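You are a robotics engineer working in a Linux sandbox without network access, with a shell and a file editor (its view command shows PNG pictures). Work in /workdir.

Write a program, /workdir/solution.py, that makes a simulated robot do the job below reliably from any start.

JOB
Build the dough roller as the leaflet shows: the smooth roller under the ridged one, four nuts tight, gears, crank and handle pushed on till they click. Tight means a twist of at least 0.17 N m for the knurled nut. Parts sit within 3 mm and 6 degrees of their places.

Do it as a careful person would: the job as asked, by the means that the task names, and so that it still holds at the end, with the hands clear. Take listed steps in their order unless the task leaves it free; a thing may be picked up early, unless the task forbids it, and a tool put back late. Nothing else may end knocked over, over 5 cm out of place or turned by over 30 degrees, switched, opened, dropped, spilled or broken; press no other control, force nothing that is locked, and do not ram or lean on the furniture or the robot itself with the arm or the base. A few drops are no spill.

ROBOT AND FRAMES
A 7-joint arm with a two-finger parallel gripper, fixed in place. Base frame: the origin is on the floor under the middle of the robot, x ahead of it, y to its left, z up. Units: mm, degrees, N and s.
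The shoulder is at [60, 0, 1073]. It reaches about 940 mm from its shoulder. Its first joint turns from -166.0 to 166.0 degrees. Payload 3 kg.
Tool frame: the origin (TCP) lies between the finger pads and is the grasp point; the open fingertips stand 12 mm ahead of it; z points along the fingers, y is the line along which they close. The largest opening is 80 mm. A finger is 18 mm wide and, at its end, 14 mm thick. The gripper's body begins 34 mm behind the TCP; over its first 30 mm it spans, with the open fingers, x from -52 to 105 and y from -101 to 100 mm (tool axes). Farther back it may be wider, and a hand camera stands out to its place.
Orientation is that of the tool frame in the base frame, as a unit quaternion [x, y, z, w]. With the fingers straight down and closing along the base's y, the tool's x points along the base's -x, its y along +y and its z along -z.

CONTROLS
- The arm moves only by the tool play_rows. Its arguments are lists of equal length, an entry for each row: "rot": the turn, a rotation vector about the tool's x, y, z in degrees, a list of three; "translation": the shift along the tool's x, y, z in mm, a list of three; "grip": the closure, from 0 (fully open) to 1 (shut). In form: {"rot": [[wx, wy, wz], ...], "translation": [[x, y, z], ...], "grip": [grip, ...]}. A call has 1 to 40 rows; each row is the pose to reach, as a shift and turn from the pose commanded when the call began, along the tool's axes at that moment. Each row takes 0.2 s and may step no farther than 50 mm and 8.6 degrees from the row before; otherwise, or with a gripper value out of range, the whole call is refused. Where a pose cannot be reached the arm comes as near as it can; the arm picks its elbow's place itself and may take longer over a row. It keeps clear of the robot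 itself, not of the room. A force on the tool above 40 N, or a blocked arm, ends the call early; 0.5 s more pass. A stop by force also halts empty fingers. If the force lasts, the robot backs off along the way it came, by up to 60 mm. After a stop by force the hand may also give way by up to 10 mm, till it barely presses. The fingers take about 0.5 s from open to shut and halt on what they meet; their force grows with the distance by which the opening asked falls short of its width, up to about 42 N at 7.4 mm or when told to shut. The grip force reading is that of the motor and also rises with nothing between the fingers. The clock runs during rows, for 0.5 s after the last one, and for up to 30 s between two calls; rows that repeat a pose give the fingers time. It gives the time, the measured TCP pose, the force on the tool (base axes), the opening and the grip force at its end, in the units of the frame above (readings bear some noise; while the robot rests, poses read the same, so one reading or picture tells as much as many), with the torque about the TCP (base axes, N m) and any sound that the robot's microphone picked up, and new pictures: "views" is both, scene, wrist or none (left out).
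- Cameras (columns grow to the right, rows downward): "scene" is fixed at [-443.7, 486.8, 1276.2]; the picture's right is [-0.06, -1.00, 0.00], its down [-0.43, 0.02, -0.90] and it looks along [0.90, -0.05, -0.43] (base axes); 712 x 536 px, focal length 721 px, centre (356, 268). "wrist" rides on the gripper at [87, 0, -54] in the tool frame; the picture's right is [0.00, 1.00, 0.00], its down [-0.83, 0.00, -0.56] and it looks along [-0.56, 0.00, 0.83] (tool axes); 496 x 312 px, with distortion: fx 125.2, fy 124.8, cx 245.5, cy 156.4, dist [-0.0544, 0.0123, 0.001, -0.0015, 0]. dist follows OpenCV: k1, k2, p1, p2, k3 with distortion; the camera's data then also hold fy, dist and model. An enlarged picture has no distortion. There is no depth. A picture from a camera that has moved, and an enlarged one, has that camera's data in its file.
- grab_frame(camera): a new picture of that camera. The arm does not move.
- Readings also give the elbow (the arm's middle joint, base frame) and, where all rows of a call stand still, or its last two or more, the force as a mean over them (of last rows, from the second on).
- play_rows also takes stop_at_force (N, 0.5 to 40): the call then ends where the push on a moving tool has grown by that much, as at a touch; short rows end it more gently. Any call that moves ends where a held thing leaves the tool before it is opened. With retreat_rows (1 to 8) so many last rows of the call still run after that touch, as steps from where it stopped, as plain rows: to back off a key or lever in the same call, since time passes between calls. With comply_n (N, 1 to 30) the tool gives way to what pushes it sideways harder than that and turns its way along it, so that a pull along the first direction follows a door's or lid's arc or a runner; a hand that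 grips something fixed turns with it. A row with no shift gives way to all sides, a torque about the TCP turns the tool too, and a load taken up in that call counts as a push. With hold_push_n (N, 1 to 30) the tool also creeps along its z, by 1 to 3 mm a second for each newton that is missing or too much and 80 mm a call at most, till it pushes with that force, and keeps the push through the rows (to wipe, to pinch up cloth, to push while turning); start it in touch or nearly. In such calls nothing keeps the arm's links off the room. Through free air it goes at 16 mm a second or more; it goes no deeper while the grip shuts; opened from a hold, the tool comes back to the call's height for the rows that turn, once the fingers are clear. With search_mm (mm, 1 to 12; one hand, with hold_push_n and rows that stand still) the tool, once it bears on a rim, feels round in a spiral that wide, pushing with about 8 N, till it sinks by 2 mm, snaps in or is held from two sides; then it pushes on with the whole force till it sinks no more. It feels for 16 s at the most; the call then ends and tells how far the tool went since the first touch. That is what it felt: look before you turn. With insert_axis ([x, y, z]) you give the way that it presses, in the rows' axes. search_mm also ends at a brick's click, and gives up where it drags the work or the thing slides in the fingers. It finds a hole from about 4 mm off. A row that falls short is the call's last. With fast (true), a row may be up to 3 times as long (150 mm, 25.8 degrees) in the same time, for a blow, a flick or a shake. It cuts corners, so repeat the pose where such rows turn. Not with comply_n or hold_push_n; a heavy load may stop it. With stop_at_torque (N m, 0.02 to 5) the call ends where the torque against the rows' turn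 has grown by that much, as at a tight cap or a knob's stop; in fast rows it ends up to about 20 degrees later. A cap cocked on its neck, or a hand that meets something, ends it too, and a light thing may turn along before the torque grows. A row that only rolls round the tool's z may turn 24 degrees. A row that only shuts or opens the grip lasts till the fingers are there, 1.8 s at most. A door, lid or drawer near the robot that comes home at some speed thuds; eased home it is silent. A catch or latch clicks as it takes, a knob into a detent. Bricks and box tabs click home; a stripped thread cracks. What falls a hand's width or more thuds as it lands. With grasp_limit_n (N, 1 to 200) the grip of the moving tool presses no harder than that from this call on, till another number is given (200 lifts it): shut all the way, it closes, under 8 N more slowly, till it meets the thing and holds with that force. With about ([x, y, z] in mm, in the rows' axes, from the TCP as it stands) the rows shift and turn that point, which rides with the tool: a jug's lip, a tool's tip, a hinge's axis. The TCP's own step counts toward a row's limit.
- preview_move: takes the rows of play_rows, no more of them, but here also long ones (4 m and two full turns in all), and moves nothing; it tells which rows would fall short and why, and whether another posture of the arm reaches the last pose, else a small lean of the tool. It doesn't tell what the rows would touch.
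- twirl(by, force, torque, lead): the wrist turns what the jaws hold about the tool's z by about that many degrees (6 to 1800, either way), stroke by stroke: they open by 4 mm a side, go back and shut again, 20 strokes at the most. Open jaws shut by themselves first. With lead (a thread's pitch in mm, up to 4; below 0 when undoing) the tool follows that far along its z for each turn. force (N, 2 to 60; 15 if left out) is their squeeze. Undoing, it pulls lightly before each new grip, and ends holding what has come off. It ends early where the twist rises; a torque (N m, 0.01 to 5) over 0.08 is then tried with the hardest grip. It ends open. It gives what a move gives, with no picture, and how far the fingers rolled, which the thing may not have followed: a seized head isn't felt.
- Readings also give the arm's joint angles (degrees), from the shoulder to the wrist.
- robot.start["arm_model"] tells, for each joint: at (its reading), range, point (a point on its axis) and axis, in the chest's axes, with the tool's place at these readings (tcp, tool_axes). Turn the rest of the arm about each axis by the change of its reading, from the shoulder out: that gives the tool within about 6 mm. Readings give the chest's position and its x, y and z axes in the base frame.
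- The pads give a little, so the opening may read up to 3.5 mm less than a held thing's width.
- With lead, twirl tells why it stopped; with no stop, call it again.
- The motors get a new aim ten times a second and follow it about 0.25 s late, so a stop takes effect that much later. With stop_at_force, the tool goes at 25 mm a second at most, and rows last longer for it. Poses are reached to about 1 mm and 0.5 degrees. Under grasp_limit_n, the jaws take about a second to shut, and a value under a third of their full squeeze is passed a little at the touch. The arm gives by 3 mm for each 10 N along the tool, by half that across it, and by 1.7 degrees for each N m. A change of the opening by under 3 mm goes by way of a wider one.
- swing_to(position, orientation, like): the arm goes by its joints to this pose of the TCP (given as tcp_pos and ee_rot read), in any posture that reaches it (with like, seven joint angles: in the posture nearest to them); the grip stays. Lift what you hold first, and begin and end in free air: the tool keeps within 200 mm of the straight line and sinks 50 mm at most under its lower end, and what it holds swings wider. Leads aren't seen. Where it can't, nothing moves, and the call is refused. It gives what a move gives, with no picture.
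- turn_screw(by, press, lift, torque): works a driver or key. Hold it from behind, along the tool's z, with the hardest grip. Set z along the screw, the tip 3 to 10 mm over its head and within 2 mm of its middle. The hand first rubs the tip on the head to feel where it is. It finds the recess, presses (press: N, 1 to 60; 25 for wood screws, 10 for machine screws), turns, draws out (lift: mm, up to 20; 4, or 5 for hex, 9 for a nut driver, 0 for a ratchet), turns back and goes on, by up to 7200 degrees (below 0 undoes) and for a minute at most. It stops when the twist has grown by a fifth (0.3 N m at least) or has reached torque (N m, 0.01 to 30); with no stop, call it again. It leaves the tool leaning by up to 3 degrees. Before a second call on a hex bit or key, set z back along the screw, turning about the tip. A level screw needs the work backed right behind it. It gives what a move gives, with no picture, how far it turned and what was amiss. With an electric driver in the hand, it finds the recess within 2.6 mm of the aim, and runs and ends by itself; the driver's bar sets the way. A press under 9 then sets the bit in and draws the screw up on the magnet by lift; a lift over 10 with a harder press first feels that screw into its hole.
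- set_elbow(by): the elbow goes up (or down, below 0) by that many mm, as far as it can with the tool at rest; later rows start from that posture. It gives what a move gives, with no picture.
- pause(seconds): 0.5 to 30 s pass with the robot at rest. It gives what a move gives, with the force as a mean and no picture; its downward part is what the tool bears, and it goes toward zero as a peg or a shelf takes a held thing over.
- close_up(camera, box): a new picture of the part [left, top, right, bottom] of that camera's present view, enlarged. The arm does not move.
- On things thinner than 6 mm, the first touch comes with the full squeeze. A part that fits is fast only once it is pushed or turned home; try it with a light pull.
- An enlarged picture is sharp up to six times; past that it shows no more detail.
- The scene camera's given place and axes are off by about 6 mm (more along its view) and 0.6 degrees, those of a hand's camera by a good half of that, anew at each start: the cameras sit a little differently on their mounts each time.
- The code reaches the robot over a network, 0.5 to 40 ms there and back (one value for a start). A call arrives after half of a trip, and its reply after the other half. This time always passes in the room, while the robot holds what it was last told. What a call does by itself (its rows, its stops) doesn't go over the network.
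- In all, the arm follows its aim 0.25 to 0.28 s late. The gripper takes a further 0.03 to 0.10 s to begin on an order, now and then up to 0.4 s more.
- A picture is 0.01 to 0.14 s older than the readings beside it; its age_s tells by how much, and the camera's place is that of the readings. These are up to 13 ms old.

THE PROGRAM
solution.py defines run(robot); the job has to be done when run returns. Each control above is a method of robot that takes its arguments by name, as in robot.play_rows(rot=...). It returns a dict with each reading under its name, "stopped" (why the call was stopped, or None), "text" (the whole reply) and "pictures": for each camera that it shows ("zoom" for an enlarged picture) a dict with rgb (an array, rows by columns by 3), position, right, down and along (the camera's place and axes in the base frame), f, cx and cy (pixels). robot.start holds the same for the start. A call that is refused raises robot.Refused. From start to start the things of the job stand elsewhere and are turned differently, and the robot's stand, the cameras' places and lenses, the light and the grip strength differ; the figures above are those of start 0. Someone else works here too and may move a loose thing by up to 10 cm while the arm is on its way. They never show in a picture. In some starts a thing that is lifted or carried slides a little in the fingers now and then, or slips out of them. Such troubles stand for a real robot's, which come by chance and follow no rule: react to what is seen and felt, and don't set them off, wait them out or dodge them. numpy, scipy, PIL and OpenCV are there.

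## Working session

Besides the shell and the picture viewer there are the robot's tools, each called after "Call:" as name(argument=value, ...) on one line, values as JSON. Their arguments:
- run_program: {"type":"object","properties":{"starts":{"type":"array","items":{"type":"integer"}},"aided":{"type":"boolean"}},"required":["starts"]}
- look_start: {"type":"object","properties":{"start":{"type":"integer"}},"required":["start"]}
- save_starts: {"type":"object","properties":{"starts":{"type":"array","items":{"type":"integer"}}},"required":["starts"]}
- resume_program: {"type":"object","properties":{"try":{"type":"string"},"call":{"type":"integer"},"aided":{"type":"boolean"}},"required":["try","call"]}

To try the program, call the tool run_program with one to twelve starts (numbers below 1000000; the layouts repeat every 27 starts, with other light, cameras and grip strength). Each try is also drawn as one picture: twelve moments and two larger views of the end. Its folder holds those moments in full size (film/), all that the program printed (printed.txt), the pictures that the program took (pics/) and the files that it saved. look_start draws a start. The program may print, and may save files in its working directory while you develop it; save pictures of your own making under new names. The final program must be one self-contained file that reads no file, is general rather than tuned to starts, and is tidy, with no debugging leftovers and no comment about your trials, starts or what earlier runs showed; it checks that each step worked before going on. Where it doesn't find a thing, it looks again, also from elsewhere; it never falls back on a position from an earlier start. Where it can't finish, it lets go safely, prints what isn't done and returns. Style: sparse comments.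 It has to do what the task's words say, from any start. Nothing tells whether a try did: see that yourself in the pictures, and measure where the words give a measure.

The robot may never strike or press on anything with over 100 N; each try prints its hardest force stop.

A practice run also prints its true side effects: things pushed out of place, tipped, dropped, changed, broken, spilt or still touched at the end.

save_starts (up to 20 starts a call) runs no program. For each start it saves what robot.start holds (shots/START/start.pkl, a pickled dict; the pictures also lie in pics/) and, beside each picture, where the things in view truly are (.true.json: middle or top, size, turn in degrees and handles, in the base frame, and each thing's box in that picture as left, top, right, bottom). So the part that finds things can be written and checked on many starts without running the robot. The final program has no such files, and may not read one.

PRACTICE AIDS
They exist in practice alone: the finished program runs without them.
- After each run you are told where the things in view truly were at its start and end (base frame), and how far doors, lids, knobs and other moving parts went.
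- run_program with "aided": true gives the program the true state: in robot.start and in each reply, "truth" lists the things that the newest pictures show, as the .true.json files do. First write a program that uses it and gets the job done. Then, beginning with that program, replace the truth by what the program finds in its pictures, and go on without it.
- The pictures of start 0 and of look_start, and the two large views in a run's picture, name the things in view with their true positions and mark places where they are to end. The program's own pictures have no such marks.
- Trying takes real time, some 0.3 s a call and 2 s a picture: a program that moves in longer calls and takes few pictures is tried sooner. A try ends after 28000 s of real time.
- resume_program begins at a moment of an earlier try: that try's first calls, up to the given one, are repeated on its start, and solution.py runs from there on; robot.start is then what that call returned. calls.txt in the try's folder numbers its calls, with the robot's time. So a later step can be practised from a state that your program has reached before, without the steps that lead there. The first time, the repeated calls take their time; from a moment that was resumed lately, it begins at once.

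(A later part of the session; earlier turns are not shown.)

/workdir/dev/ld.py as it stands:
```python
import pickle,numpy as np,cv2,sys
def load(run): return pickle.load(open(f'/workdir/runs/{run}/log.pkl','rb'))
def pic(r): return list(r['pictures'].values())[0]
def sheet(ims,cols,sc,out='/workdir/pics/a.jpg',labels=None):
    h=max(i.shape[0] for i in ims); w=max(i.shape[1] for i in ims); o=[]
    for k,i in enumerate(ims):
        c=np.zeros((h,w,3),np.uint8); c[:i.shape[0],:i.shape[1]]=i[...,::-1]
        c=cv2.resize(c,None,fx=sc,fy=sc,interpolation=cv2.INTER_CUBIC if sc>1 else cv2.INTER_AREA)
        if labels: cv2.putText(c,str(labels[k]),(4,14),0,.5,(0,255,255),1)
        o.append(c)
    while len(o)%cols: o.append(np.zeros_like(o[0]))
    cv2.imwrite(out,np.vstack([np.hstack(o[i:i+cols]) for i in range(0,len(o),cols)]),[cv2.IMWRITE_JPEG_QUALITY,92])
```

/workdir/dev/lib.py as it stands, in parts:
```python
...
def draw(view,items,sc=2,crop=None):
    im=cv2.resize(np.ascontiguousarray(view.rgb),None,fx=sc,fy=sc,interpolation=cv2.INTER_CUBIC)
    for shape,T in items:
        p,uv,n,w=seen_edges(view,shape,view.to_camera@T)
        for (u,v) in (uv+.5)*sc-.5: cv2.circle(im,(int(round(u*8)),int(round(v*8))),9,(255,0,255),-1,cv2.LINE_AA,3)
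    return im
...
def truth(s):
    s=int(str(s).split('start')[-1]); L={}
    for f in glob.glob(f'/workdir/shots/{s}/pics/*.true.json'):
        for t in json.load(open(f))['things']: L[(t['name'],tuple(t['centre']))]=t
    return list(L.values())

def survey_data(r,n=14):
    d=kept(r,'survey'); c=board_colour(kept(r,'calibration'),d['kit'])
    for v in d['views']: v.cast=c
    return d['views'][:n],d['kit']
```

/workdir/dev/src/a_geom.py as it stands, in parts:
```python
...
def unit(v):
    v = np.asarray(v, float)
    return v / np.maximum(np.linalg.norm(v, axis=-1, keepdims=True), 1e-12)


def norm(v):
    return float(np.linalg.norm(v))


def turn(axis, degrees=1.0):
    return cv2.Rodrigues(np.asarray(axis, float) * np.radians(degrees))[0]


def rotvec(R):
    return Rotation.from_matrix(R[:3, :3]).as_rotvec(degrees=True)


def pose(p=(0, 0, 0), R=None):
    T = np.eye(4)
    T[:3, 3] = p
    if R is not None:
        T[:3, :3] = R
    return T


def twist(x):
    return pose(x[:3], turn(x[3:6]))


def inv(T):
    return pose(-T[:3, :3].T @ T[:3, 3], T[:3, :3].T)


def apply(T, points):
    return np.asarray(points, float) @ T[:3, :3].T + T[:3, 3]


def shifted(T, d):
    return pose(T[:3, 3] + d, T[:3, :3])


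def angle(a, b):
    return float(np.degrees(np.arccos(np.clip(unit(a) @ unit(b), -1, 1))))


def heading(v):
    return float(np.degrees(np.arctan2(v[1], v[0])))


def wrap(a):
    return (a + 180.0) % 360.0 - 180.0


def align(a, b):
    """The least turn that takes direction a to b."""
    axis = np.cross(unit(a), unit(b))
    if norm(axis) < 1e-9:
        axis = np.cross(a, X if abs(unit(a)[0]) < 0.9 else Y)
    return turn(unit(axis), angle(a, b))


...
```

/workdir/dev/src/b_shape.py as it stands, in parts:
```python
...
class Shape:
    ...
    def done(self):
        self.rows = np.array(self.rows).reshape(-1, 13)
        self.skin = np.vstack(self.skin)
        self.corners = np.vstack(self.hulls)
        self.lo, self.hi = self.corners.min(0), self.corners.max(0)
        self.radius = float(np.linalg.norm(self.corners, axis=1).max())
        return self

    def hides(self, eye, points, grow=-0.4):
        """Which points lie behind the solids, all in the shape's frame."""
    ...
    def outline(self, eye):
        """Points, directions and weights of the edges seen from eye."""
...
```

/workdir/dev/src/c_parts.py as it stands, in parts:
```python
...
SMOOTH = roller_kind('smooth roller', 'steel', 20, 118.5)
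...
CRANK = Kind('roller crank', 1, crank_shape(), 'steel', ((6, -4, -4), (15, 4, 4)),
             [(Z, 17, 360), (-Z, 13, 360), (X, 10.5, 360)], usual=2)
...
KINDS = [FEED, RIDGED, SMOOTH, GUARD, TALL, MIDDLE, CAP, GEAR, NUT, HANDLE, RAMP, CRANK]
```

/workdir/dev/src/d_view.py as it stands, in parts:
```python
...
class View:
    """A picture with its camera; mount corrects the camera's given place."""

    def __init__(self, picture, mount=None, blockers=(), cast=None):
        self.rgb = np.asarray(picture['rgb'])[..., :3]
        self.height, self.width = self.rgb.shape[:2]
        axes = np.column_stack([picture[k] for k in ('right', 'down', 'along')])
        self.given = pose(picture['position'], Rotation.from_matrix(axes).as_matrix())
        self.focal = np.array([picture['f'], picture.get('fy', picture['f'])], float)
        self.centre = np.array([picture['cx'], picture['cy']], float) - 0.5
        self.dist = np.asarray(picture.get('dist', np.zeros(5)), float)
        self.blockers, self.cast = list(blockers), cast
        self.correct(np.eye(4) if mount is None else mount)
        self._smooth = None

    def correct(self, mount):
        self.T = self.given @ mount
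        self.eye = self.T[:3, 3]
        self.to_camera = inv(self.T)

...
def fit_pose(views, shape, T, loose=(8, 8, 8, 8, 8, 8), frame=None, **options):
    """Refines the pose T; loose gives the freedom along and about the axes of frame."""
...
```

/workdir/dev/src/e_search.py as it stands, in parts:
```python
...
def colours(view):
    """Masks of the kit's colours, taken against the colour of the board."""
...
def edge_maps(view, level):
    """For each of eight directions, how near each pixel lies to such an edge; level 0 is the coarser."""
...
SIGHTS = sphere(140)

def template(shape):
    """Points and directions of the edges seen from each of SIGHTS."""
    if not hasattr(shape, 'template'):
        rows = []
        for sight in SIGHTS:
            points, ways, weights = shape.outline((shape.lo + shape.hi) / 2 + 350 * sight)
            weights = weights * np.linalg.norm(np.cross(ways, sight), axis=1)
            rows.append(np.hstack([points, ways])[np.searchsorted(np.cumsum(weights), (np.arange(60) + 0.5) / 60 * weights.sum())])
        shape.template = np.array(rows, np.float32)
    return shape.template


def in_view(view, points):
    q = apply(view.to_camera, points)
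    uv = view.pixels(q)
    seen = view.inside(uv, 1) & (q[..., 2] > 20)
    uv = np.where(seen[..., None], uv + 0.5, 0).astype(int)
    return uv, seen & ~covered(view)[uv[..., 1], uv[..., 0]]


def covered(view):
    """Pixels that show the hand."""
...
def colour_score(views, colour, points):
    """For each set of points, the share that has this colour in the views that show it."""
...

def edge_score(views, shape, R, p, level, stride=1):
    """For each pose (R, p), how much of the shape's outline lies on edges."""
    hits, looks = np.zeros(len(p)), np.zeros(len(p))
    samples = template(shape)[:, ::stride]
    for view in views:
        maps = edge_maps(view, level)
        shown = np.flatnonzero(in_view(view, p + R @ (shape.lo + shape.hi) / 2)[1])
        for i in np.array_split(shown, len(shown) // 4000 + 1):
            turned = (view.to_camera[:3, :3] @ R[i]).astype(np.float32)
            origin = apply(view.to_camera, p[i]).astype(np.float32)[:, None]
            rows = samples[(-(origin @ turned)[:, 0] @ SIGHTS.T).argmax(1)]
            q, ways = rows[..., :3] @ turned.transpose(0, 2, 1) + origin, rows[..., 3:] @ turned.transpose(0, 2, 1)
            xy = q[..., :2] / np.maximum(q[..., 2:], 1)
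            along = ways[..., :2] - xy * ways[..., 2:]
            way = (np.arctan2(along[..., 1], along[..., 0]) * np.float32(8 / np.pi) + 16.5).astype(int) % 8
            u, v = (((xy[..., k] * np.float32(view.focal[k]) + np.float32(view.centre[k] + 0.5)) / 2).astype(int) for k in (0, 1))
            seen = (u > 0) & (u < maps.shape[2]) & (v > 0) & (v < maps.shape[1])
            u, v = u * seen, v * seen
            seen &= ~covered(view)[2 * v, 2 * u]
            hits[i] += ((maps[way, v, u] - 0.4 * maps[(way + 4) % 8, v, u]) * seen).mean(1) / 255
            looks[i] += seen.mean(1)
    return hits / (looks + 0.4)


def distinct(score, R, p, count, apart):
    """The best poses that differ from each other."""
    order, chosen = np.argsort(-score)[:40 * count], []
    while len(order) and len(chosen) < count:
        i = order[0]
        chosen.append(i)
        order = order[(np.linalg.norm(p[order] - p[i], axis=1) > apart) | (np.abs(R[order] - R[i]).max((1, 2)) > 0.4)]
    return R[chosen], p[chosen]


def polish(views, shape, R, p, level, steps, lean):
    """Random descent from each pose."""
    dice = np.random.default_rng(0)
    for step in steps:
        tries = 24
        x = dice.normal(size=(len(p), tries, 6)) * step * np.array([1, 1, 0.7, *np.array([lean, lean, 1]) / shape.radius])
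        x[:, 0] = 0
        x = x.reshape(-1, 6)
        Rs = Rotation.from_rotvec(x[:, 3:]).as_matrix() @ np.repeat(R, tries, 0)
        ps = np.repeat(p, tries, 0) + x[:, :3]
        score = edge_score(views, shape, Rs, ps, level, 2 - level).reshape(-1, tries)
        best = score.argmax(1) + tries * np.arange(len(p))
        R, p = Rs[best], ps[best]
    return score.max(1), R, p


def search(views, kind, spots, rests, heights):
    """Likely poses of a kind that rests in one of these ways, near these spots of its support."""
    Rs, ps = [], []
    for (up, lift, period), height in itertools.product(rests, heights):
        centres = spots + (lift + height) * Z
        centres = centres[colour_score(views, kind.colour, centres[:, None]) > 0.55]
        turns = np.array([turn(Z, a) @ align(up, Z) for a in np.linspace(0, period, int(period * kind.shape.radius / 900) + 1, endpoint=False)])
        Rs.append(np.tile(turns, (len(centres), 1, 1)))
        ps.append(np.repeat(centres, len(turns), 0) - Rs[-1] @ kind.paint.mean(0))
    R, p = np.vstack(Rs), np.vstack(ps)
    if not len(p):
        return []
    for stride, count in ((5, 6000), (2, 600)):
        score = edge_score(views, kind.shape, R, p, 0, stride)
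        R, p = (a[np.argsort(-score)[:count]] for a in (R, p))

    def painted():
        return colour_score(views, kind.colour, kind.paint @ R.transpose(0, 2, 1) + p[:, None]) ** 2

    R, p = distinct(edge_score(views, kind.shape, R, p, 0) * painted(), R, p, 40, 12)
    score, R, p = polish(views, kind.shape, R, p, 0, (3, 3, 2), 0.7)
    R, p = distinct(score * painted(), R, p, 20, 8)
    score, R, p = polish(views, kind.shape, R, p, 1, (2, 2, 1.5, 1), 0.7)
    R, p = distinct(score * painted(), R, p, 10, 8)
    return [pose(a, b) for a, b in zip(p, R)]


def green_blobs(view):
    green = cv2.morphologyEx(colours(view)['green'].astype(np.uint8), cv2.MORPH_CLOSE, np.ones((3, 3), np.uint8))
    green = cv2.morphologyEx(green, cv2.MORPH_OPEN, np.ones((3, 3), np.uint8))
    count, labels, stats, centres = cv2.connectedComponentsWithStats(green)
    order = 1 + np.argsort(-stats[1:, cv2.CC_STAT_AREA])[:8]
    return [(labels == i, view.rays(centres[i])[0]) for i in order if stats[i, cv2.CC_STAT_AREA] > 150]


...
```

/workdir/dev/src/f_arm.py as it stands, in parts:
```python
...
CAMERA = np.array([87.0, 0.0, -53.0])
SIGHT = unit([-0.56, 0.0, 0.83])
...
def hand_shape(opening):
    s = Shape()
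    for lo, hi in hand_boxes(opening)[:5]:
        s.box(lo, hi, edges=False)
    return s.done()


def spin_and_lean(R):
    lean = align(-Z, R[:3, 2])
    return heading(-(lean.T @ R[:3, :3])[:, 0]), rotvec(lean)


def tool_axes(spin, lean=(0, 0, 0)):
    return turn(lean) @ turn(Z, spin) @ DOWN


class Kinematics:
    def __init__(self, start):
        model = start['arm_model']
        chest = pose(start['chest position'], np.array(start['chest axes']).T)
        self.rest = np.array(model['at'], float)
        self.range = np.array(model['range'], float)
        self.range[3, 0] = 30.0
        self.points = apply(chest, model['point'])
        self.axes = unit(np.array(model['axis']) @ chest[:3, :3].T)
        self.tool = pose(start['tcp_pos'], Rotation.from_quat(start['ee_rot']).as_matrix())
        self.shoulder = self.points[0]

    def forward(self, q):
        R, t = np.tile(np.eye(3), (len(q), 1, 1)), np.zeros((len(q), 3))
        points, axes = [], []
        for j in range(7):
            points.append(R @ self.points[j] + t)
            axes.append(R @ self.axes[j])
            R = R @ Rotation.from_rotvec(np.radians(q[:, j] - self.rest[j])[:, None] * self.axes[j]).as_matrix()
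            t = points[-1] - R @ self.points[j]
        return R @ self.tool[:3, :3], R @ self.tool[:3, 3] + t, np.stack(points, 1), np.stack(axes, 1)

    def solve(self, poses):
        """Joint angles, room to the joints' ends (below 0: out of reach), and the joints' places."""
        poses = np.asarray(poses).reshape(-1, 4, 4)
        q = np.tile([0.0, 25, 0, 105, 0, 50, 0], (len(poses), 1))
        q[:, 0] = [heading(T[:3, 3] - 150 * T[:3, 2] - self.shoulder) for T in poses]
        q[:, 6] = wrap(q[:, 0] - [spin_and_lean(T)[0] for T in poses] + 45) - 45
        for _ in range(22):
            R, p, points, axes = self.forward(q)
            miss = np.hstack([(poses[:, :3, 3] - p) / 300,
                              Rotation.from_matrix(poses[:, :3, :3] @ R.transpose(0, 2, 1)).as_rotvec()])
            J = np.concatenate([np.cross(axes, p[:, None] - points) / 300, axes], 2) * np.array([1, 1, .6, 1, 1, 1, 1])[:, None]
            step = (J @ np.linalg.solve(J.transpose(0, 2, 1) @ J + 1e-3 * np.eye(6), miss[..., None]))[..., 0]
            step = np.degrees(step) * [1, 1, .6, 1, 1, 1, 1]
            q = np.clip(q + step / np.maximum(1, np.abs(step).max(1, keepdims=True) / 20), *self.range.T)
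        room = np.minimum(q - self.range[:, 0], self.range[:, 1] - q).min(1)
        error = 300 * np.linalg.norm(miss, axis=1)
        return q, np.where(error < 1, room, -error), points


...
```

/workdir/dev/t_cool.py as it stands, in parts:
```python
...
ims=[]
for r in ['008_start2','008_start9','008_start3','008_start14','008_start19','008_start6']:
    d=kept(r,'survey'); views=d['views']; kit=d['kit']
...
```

```bash
cd /workdir/dev; cat > t2.py <<'E'
from lib import *
ims=[]
views,kit=survey_data('008_start9')
for k,T in ((SMOOTH,kit@pose((-21,-160,22))),(CRANK,kit@pose((335,10,19)))):
    f=fit_pose(views,k.shape,T,(3,)*6,reaches=(3,2,1.5,1)); T=f.T
    print(f.share,f.x,edge_score(views,k.shape,T[None,:3,:3],T[None,:3,3],1),edge_score(views,k.shape,T[None,:3,:3],T[None,:3,3],0),colour_score(views,k.colour,apply(T,k.paint)[None]))
    n=0
    for v in views:
        c=apply(T,(k.shape.lo+k.shape.hi)/2)
        uv,ok=in_view(v,c[None])
        if ok[0] and n<3:
            n+=1
            sc=2 if k is SMOOTH else 5
            for im in (draw(v,[(k.shape,T)],sc),cv2.resize(np.dstack([edge_maps(v,1).max(0)]*2+[255*colours(v)['steel'][::2,::2].astype(np.uint8)]),None,fx=2*sc,fy=2*sc,interpolation=cv2.INTER_NEAREST)):
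                ims.append(cv2.getRectSubPix(im,(480,260),tuple((uv[0]*sc).astype(float))))
sheet(ims,2,1)
E
python t2.py
```

```text
0.6066955233867508 [ 0.52 -0.59  0.61 -0.23 -0.23  0.08] [0.38] [0.45] [0.84]
0.8741298534235226 [-0.01  0.14  0.65  0.34 -0.59  0.56] [0.54] [0.57] [0.78]
```

View /workdir/pics/a.jpg

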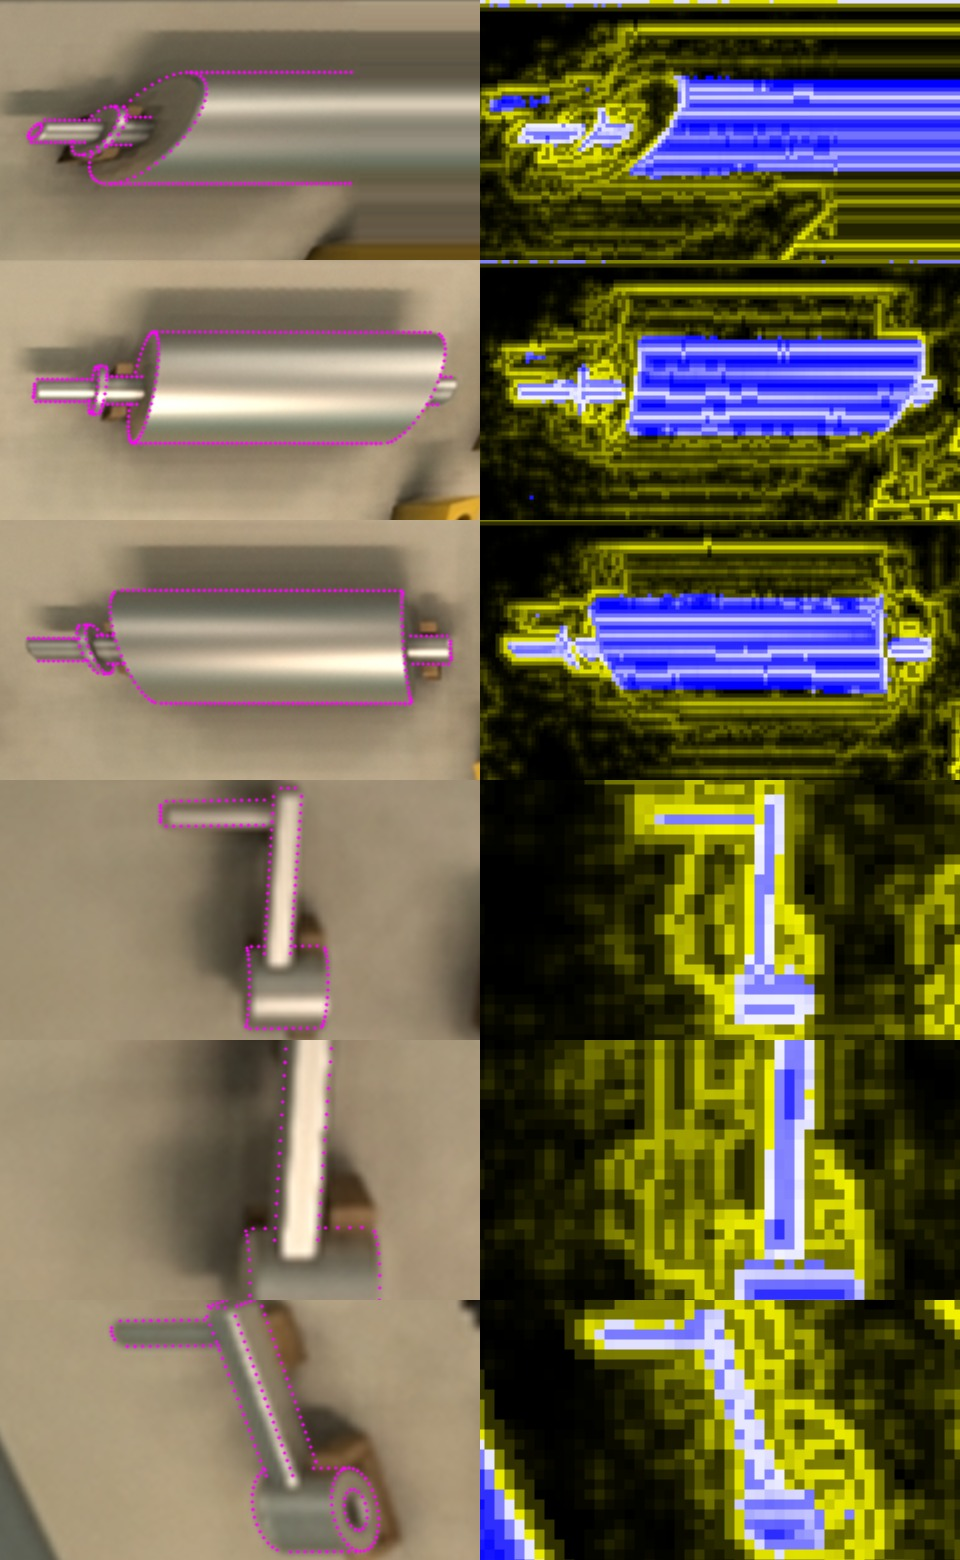

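```bash
cd /workdir/dev; python - <<'E'
s=open('src/e_search.py').read()
a=s.index('def template'); b=s.index('def in_view')
s=s[:a]+'''def template(kind):
    """For each of SIGHTS, rows of an edge point, its direction, a point on the paint and one just beside the part."""
    if not hasattr(kind, 'template'):
        shape, rows, dice = kind.shape, [], np.random.default_rng(0)
        for sight in SIGHTS:
            eye = shape.middle + 350 * sight
            points, ways, weights = shape.outline(eye)
            normals = np.cross(ways, sight)
            total = np.cumsum(weights * np.linalg.norm(normals, axis=1))
            i = np.searchsorted(total, (np.arange(60) + 0.5) / 60 * total[-1])
            beside = np.vstack([points + 6 * unit(normals), points - 6 * unit(normals)])
            beside = beside[~shape.hides(eye, eye + 2 * (beside - eye), 3.0)]
            rows.append(np.stack([points[i], ways[i], dice.choice(kind.paint, 60), dice.choice(beside, 60)], 1))
        kind.template = np.array(rows, np.float32)
    return kind.template


'''+s[b:]
a=s.index('def edge_score'); b=s.index('def distinct')
s=s[:a]+'''def match(views, kind, R, p, level=1, stride=1):
    """For each pose (R, p), how well edges and colour agree with such a part."""
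    sums = np.zeros((6, len(p)))
    samples = template(kind)[:, ::stride]
    for view in views:
        maps, mask = edge_maps(view, level), colours(view)[kind.colour]
        shown = np.flatnonzero(in_view(view, p + R @ kind.shape.middle)[1])
        for i in np.array_split(shown, len(shown) // 2000 + 1) if len(shown) else ():
            turned = (view.to_camera[:3, :3] @ R[i]).astype(np.float32)
            origin = apply(view.to_camera, p[i]).astype(np.float32)[:, None]
            rows = samples[(-(origin @ turned)[:, 0] @ SIGHTS.T).argmax(1)]
            rows = (turned @ rows.reshape(len(i), -1, 3).transpose(0, 2, 1)).reshape(len(i), 3, -1, 4).transpose(1, 3, 0, 2)
            q = rows[:, [0, 2, 3]] + origin.T[:, None, 0, :, None]
            xy = q[:2] / np.maximum(q[2], 1)
            along = rows[:2, 1] - xy[:, 0] * rows[2, 1]
            way = (np.arctan2(along[1], along[0]) * np.float32(8 / np.pi) + 16.5).astype(np.int32) & 7
            u, v = ((xy[k] * np.float32(view.focal[k]) + np.float32(view.centre[k] + 0.5)).astype(np.int32) for k in (0, 1))
            seen = (u > 0) & (u < view.width - 1) & (v > 0) & (v < view.height - 1)
            u, v = u * seen, v * seen
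            seen &= ~covered(view)[v, u]
            edges = (maps[way, v[0] >> 1, u[0] >> 1] - np.float32(0.4) * maps[way ^ 4, v[0] >> 1, u[0] >> 1]) / 255
            sums[0, i] += (edges * seen[0]).mean(1)
            sums[1:3, i] += (mask[v[1:], u[1:]] & seen[1:]).mean(2)
            sums[3:, i] += seen.mean(2)
    edges, paint, spill = sums[:3] / (sums[3:] + [[0.4], [0.05], [0.05]])
    return edges * paint * (1 if kind.colour == 'white' else 1 - 0.7 * spill)


'''+s[b:]
s=s.replace("def polish(views, shape, R","def polish(views, kind, R").replace("1]) / shape.radius])","1]) / kind.shape.radius])").replace("edge_score(views, shape, Rs, ps, level, 2 - level)","match(views, kind, Rs, ps, level, 2 - level)")
a=s.index('    for stride, count in'); b=s.index('def green_blobs')
s=s[:a]+'''    for stride, count in ((6, 6000), (2, 600)):
        best = np.argsort(-match(views, kind, R, p, 0, stride))[:count]
        R, p = R[best], p[best]
    R, p = distinct(match(views, kind, R, p, 0), R, p, 30, 12)
    R, p = distinct(*polish(views, kind, R, p, 0, (3, 3, 2), 0.7), 16, 8)
    R, p = distinct(*polish(views, kind, R, p, 1, (2, 2, 1.5, 1), 0.7), 10, 8)
    return [pose(a, b) for a, b in zip(p, R)]


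'''+s[b:]
s=s.replace("centres[:, None]) > 0.55]","centres[:, None]) > 0.45]")
open('src/e_search.py','w').write(s)
s=open('src/b_shape.py').read()
s=s.replace("        self.radius = float","        self.middle = (self.lo + self.hi) / 2\n        self.radius = float")
open('src/b_shape.py','w').write(s)
E
cat > t_search.py <<'E'
from lib import *
import time,sys
r=sys.argv[1]
views,kit=survey_data(r)
spots=apply(kit,[(x,y,0) for x in range(-560,500,7) for y in range(-240,240,7)])
t=time.time(); [(edge_maps(v,0),colours(v),covered(v)) for v in views]; print('maps',time.time()-t)
for k in KINDS:
    t=time.time(); template(k); t1=time.time()
    L=search(views,k,spots,k.usual,(-3,) if k.colour in('white','steel') else (0,-10)); t2=time.time()
    tr=np.array([x['centre'] for x in truth(r) if x['name']==k.name])
    o=[]
    for T in L[:k.count+2]:
        f=fit_pose(views,k.shape,T,(4,)*6,reaches=(3,2,1.5,1)); T=f.T
        R,p=T[None,:3,:3],T[None,:3,3]
        c=apply(T,(k.shape.lo+k.shape.hi)/2)
        o.append('%.2f/%.2f d%.0f'%(f.share,match(views,k,R,p,1)[0],np.linalg.norm(tr-c,axis=1).min()))
    print(k.name[:7].ljust(7),'%.1f %.1f'%(t1-t,t2-t1),' | '.join(o))
E
python t_search.py 008_start2 > /tmp/a &  python t_search.py 008_start9; wait; cat /tmp/a
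```

```text
maps 0.9105291366577148
feed bl 0.1 1.3 0.82/0.61 d1 | 0.73/0.52 d11 | 0.54/0.42 d8
ridged  0.4 1.6 0.88/0.58 d2 | 0.75/0.54 d14 | 0.70/0.40 d11
smooth  0.6 5.4 0.60/0.33 d2 | 0.40/0.22 d299 | 0.39/0.23 d290
guard p 0.1 1.0 0.96/0.66 d1 | 0.56/0.29 d16 | 0.57/0.31 d11
tall bl 0.1 3.4 0.88/0.67 d1 | 0.84/0.60 d2 | 0.89/0.54 d2 | 0.49/0.33 d15
middle  0.1 1.1 0.93/0.60 d1 | 0.96/0.68 d1 | 0.70/0.37 d388 | 0.62/0.36 d386
cap blo 0.1 0.6 0.99/0.67 d2 | 0.96/0.60 d1 | 0.39/0.31 d12 | 0.34/0.37 d3
gear    0.1 0.8 0.78/0.47 d1 | 0.77/0.46 d1 | 0.56/0.41 d580 | 0.74/0.43 d2
knurled 0.1 0.3 0.87/0.59 d265 | 0.83/0.63 d263 | 0.75/0.63 d263 | 0.74/0.54 d265 | 0.86/0.53 d78 | 0.82/0.49 d80
crank h 0.1 0.6 0.86/0.55 d3 | 0.83/0.50 d3 | 0.80/0.47 d12
outlet  0.1 10.9 0.85/0.55 d1 | 0.54/0.38 d367 | 0.57/0.38 d348
roller  0.3 4.1 0.87/0.44 d1 | 0.46/0.21 d216 | 0.29/0.18 d588
maps 0.9122793674468994
feed bl 0.1 1.4 0.91/0.66 d1 | 0.91/0.66 d1 | 0.66/0.49 d8
ridged  0.4 1.5 0.89/0.64 d1 | 0.75/0.57 d15 | 0.72/0.47 d10
smooth  0.4 6.5 0.71/0.36 d1 | 0.53/0.28 d32 | 0.36/0.22 d14
guard p 0.2 1.3 0.96/0.60 d1 | 0.42/0.23 d552 | 0.50/0.23 d570
tall bl 0.1 3.8 0.91/0.69 d2 | 0.98/0.65 d1 | 0.84/0.62 d2 | 0.72/0.53 d4
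middle  0.1 1.2 0.97/0.69 d0 | 0.96/0.67 d0 | 0.76/0.37 d453 | 0.74/0.37 d435
cap blo 0.1 0.8 0.97/0.67 d1 | 0.94/0.66 d1 | 0.61/0.46 d2 | 0.61/0.45 d2
gear    0.1 0.8 0.49/0.28 d220 | 0.79/0.48 d1 | 0.82/0.48 d1 | 0.56/0.38 d205
knurled 0.1 0.3 0.87/0.65 d1 | 0.86/0.60 d258 | 0.87/0.52 d98 | 0.79/0.50 d270 | 0.85/0.44 d121 | 0.80/0.40 d121
crank h 0.2 0.9 0.88/0.52 d3 | 0.81/0.48 d10 | 0.88/0.50 d2
outlet  0.1 9.8 0.75/0.50 d1 | 0.51/0.32 d553 | 0.32/0.29 d303
roller  0.3 4.8 0.89/0.43 d1 | 0.54/0.25 d20 | 0.42/0.19 d708
```

```bash
cd /workdir/dev; cat > t3.py <<'E'
from lib import *
L=load('004_start2'); print(type(L), (list(L)[:3] if isinstance(L,dict) else L[0][0]))
L=dict(L) if not isinstance(L,dict) else L
K=pose([494,273,752],turn(Z,-45))@pose([-6.3,20.2,0]); M=twist([-1,-1,-7,.13,.15,-.24])
def V(t):
    v=View(pic(L[t]),M); v.given=inv(K)@v.given; v.correct(M); return v
if __name__=='__main__':
    ims=[V(t).rgb for t in 'ge0 ge1 cr0 cr1 ha0 sm0 rr1 guard'.split()]
    for t in 'ge0 ge1 cr0 cr1 ha0 sm0 rr1 guard'.split(): print(t,V(t).eye)
    sheet(ims,2,1.5)
E
python t3.py
```

```text
<class 'list'> hand
ge0 [150.05 -60.94 146.83]
ge1 [277.54 -83.26 174.85]
cr0 [358.1  -26.62 194.8 ]
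cr1 [233.96 -14.5  172.59]
ha0 [270.87 -99.07 135.69]
sm0 [  -2.3  -196.55  257.34]
rr1 [ 296.55 -185.17  177.85]
guard [-290.4   -91.48  215.68]
```

View /workdir/pics/a.jpg

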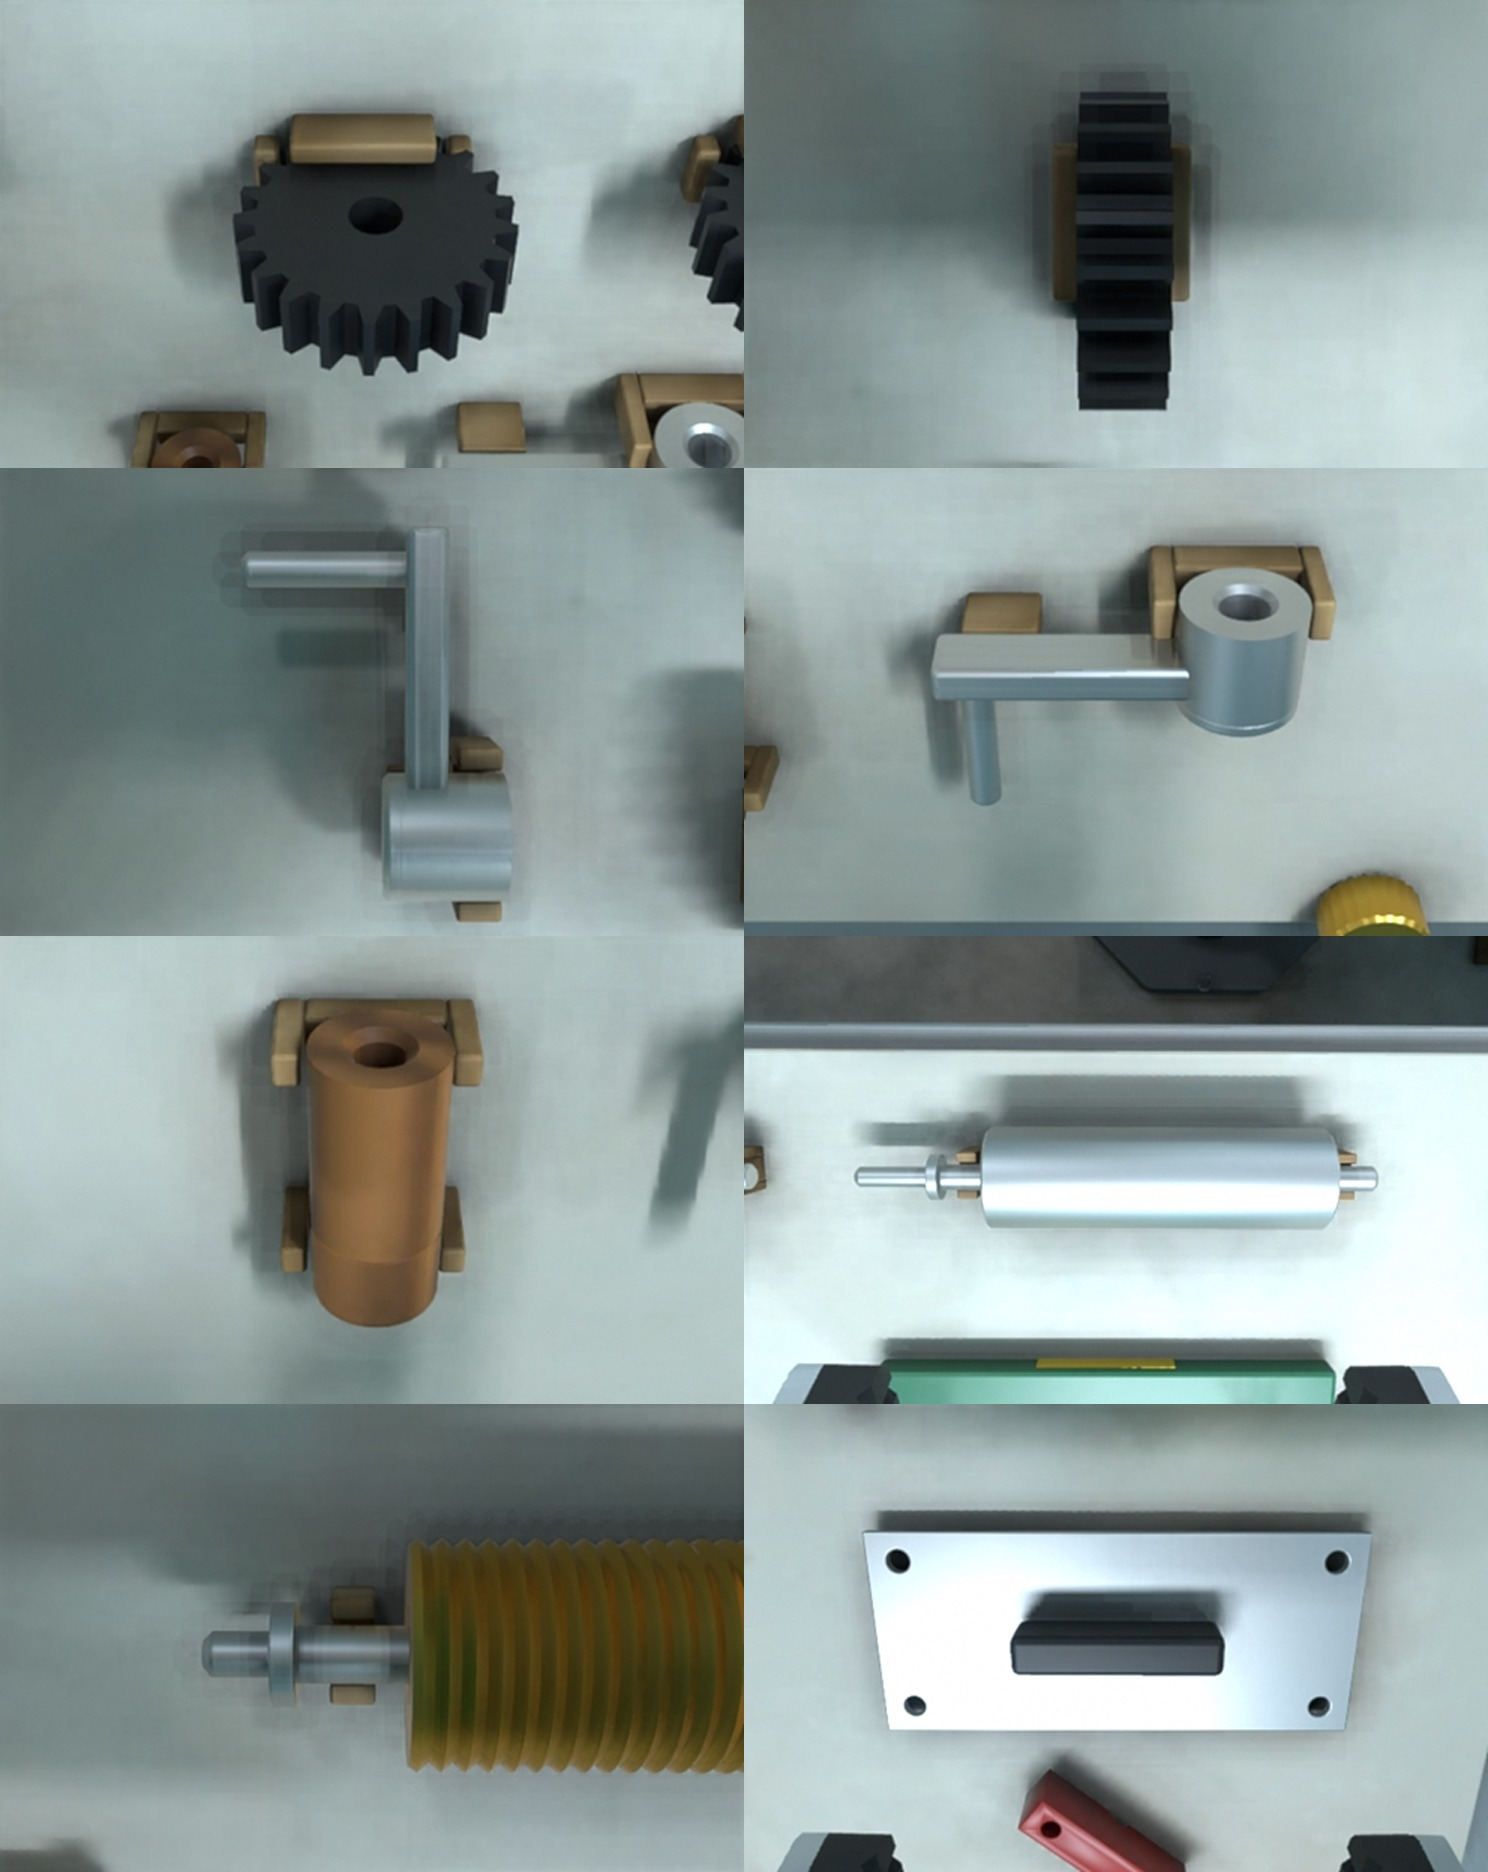

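```bash
cd /workdir/dev; python - <<'E'
s=open('src/f_arm.py').read()
a=s.index('class Kinematics')
s=s[:a]+'''class Kinematics:
    """The arm's joints, in the frame that to_frame leads to from the robot's."""

    def __init__(self, start, to_frame):
        model = start['arm_model']
        chest = to_frame @ pose(start['chest position'], np.array(start['chest axes']).T)
        self.rest = np.array(model['at'], float)
        self.range = np.array(model['range'], float)
        self.range[3, 0] = 30.0
        self.points = apply(chest, model['point'])
        self.axes = unit(np.array(model['axis']) @ chest[:3, :3].T)
        self.tool = to_frame @ pose(start['tcp_pos'], Rotation.from_quat(start['ee_rot']).as_matrix())
        self.shoulder, self.ahead = self.points[0], heading(chest[:3, 0])

    def forward(self, q):
        R, t = np.tile(np.eye(3), (len(q), 1, 1)), np.zeros((len(q), 3))
        points, axes = [], []
        for j in range(7):
            points.append(R @ self.points[j] + t)
            axes.append(R @ self.axes[j])
            R = R @ Rotation.from_rotvec(np.radians(q[:, j] - self.rest[j])[:, None] * self.axes[j]).as_matrix()
            t = points[-1] - R @ self.points[j]
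        return R @ self.tool[:3, :3], R @ self.tool[:3, 3] + t, np.stack(points, 1), np.stack(axes, 1)

    def solve(self, poses):
        """Joint angles, room to the joints' ends (below 0: out of reach), and the joints' places."""
        poses = np.asarray(poses).reshape(-1, 4, 4)
        q = np.tile([0.0, 25, 0, 105, 0, 50, 0], (len(poses), 1))
        azimuth = heading(poses[:, :3, 3] - 150 * poses[:, :3, 2] - self.shoulder)
        q[:, 0] = wrap(azimuth - self.ahead)
        q[:, 6] = wrap(azimuth - spin_of(poses) + 45) - 45
        ease = np.array([1, 1, 0.6, 1, 1, 1, 1])
        for _ in range(20):
            R, p, points, axes = self.forward(q)
            miss = np.hstack([(poses[:, :3, 3] - p) / 300,
                              Rotation.from_matrix(poses[:, :3, :3] @ R.transpose(0, 2, 1)).as_rotvec()])
            J = np.concatenate([np.cross(axes, p[:, None] - points) / 300, axes], 2) * ease[:, None]
            step = np.degrees(J @ np.linalg.solve(J.transpose(0, 2, 1) @ J + 1e-3 * np.eye(6), miss[..., None]))[..., 0] * ease
            q = np.clip(q + step / np.maximum(1, np.abs(step).max(1, keepdims=True) / 20), *self.range.T)
        room = np.minimum(q - self.range[:, 0], self.range[:, 1] - q).min(1)
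        error = 300 * np.linalg.norm(miss, axis=1)
        return q, np.where(error < 1, room, -error), points


def between(A, B, count):
    turning = rotvec(B[:3, :3] @ A[:3, :3].T)
    return [pose(A[:3, 3] + k * (B[:3, 3] - A[:3, 3]), turn(turning * k) @ A[:3, :3])
            for k in (np.arange(count) + 1) / count]


def line(A, B, step=40.0):
    return between(A, B, int(max(norm(B[:3, 3] - A[:3, 3]) / step, norm(rotvec(inv(A) @ B)) / 8)) + 1)


class Arm:
    """The robot's arm and hand camera, with poses in a frame of choice."""

    def __init__(self, robot):
        self.robot = robot
        self.camera = View(robot.start['pictures']['wrist'])
        self.mount, self.cast = np.eye(4), None
        self.reply, self.heard = robot.start, ''
        self.to_frame = np.eye(4)
        self.rebase(np.eye(4))
        self.aim_opening(self.width)

    def rebase(self, T):
        self.to_frame = inv(T) @ self.to_frame
        self.kinematics = Kinematics(self.robot.start, self.to_frame)
        self.take(self.reply)

    def take(self, reply):
        self.reply = reply
        self.T = self.to_frame @ pose(reply['tcp_pos'], Rotation.from_quat(reply['ee_rot']).as_matrix())
        self.width = reply['grip_width']
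        self.force = self.to_frame[:3, :3] @ reply['wrist_force']
        self.q = np.array(reply['joint angles'], float)
        self.stopped = reply.get('stopped')
        self.text = reply.get('text', '').lower()
        self.heard += self.text
        return not self.stopped

    def play(self, poses, **options):
        """Runs through these tool poses; false if the robot stopped on the way."""
        while poses:
            back = inv(self.T)
            rows, poses = [back @ T for T in poses[:40]], poses[40:]
            if not self.take(self.robot.play_rows(rot=[rotvec(D).tolist() for D in rows],
                                                  translation=[D[:3, 3].tolist() for D in rows],
                                                  grip=[self.closure] * len(rows), **options)):
                return False
            if poses:
                poses = line(self.T, poses[0], 20) + poses[1:]
        return True

    def move(self, T, step=40.0, **options):
        return self.play(line(self.T, T, step), **options)

    def shift(self, d, step=40.0, **options):
        return self.move(shifted(self.T, d), step, **options)

    def off(self, T):
        return norm(T[:3, 3] - self.T[:3, 3]), norm(rotvec(inv(T) @ self.T))

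    def settle(self, T, within=0.8, tries=3):
        for _ in range(tries):
            far, turned = self.off(T)
            if far < within and turned < 0.4:
                return
            self.move(T, 15)

    def aim_opening(self, opening):
        self.closure = float(np.clip(1 - opening / 80, 0, 1))

    def grip(self, opening, **options):
        self.aim_opening(opening)
        self.play([self.T], **options)

    def reaches(self, T, room=3.0):
        return self.kinematics.solve(T)[1].min() > room

    def travel(self, T, height):
        """Up to that height, round the shoulder, and down to T."""
        over = raised(T, height)
        return ((self.T[2, 3] > height - 3 or self.move(raised(self.T, height), 30))
                and self.play(self.arc(self.T, over)) and (T[2, 3] > height - 3 or self.move(T, 30)))

    def arc(self, A, B):
        centre = self.kinematics.shoulder
        ends = []
        for T, near in ((A, -self.q[6]), (B, -self.kinematics.solve(B)[0][0, 6])):
            d = T[:3, 3] - centre
            azimuth = self.kinematics.ahead + wrap(heading(d) - self.kinematics.ahead)
            lean = turn(Z, -azimuth) @ rotvec(align(-Z, T[:3, 2]))
            ends.append(np.array([azimuth, norm(d[:2]), d[2], near + wrap(spin_of(T) - azimuth - near), *lean]))

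        def at(k):
            s = ends[0] + k * (ends[1] - ends[0])
            about = turn(Z, s[0])
            return pose(centre + about @ [s[1], 0, s[2]], about @ tool_axes(s[3], s[4:]))

        probe = [at(k) for k in np.linspace(0, 1, 7)]
        need = max(max(norm(a[:3, 3] - b[:3, 3]) / 44, norm(rotvec(inv(a) @ b)) / 8) for a, b in zip(probe, probe[1:]))
        steps = np.ones(int(6 * need) + 1)
        if len(steps) > 1:
            steps = np.concatenate([[0.5], steps[1:], [0.5]])
        return [at(k) for k in np.cumsum(steps) / steps.sum()]

    def view(self, picture):
        view = View(picture, self.mount, [(hand_shape(self.width), self.T, 1.5)], self.cast, self.to_frame)
        view.hand = (self.T, self.width)  # dev
        return view

    def wide_picture(self):
        return self.view(self.robot.grab_frame(camera='wrist')['pictures']['wrist'])

    def picture(self, points, zoom=6.0):
        """An enlarged picture of the hand's camera round these points."""
        q = (apply(inv(self.T), points) - CAMERA) @ np.column_stack([Y, np.cross(SIGHT, Y), SIGHT])
        xy = q[:, :2] / np.maximum(q[:, 2:], 20)
        r2 = np.minimum((xy ** 2).sum(1, keepdims=True), 4)
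        camera = self.camera
        uv = xy * (1 + r2 * (camera.dist[0] + r2 * camera.dist[1])) * camera.focal + camera.centre
        size = np.array([camera.width, camera.height], float)
        uv = np.clip(uv, 0, size)
        half = size / 2 * np.clip((np.ptp(uv, axis=0) / size).max(), 1 / zoom, 0.95)
        middle = np.clip((uv.min(0) + uv.max(0)) / 2, half, size - half)
        reply = self.robot.close_up(camera='wrist', box=[*(middle - half).tolist(), *(middle + half).tolist()])
        return self.view(reply['pictures']['zoom'])
'''
s=s.replace('''def spin_and_lean(R):
    lean = align(-Z, R[:3, 2])
    return heading(-(lean.T @ R[:3, :3])[:, 0]), rotvec(lean)
''','''def spin_of(T):
    """The heading that the hand's camera would look along with the lean taken out."""
    x, z = T[..., :3, 0], T[..., :3, 2]
    return heading((z - Z) * x[..., 2:] / (z[..., 2:] - 1) - x)
''')
open('src/f_arm.py','w').write(s)
s=open('src/a_geom.py').read()
s=s.replace('''    return float(np.degrees(np.arctan2(v[1], v[0])))''','''    return np.degrees(np.arctan2(v[..., 1], v[..., 0]))''')
s=s.replace('''def angle(a, b):''','''def raised(T, height):
    return shifted(T, max(0.0, height - T[2, 3]) * Z)


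def angle(a, b):''')
s=s.replace('''    return pose(T[:3, 3] + d, T[:3, :3])''','''    T = np.array(T)
    T[..., :3, 3] += d
    return T''')
open('src/a_geom.py','w').write(s)
s=open('src/d_view.py').read()
s=s.replace("blockers=(), cast=None):","blockers=(), cast=None, to_frame=np.eye(4)):").replace("self.given = pose(","self.given = to_frame @ pose(")
open('src/d_view.py','w').write(s)
E
python - <<'E'
import sys; sys.path.insert(0,'/workdir/dev')
from lib import *
for sp,l in ((30,(20,10,0)),(-100,(0,50,0)),(170,(-40,20,0))): print(spin_of(pose(R=tool_axes(sp,l))))
st=pickle.load(open('/workdir/shots/0/start.pkl','rb')); print(np.array(st['arm_model']['point']), st['arm_model']['tcp'])
E
grep -o "joint angles.*" /workdir/runs/008_start6/texts.txt | head -40 | tr '\n' ';' ; sed -n 1,22p /workdir/runs/008_start6/texts.txt
```

```text
29.999999999999996
-100.0
170.0
[[ 60.    0.    0. ]
 [ 60.    0.    0. ]
 [-97.4 -66.  266. ]
 [-34.3 -36.9 310.5]
 [312.8 117.3 210.6]
 [312.8 117.3 210.6]
 [393.4 152.7 103.6]] [393.4, 152.7, 3.6]
joint angles: [7.7, -3.9, 22.8, 122.3, 1.5, 61.2, -0.7];joint angles: [31.9, -42.4, 27.7, 152.7, 20.3, 67.4, -17.6];joint angles: [-9.7, -10.2, 49.9, 139.6, 21.5, 26.1, 68.6];joint angles: [12.4, -14.1, 16.2, 155.6, 40.6, 16.9, -52.7];joint angles: [14.3, 32.6, 25.6, 72.3, -15.6, 99.5, -5.6];joint angles: [-17.5, 2.7, 36.2, 128.1, 17.3, 30.2, -130.3];joint angles: [7.4, 45.1, 38.2, 62.6, -26.1, 80.3, -163.4];joint angles: [-2.9, 44.7, 9.7, 55.4, -6.4, 79.9, -40.0];joint angles: [7.0, 21.2, 14.4, 93.6, -5.9, 65.5, -22.1];joint angles: [20.7, 10.8, 23.0, 108.5, -4.6, 61.5, 0.6];joint angles: [39.3, 19.4, 30.6, 98.5, -10.7, 64.9, 28.2];joint angles: [48.5, 17.7, 19.0, 99.3, -6.5, 63.8, 114.8];joint angles: [22.8, 14.3, 36.6, 106.3, -9.8, 62.1,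 -72.3];joint angles: [10.6, 33.8, 0.3, 72.9, -0.2, 73.4, 56.2];joint angles: [-6.2, 54.6, 22.7, 39.9, -17.9, 87.6, -127.1];#1 play_rows {'rot': (12, [0.0, 0.0, -30.81]), 'translation': (12, [-79.55, 376.39, -24.9]), 'grip': (12, 0.0)}
time_s: 3.6
tcp_pos: [512.9, 270.6, 1074.4]
ee_rot: [-0.263, 0.965, -0.002, 0.001]
wrist_force: [-0.5, 0.3, 0.9]
moment: [0.0, 0.03, 0.0]
grip_width: 79.8
grip_force: 0.0
joint angles: [7.7, -3.9, 22.8, 122.3, 1.5, 61.2, -0.7]
elbow: [111.9, 39.2, 1391.7]
joints allow a turn about the tool's z of: [120.0, -200.0]
chest position: [-0.1, 0.2, 1072.9]
chest axes: [[1.0, 0.0001, 0.0], [-0.0001, 1.0, 0.0], [0.0, 0.0, 1.0]]
#2 grab_frame {'camera': 'wrist'}

#3 close_up {'camera': 'wrist', 'box': [146.61253309927298, 111.9801607744854, 297.85579879279504, 207.11705371073316]}

#4 play_rows {'rot': (9, [-0.26, -0.02, -32.02]), 'translation': (9, [234.3, 180.26, 0.5]), 'grip': (9, 0.0)}
time_s: 6.7
tcp_pos: [216.5, 304.8, 1073.0]
ee_rot: [-0.52, 0.854, 0.003, 0.0]
wrist_force: [0.6, -0.2, 0.1]
```

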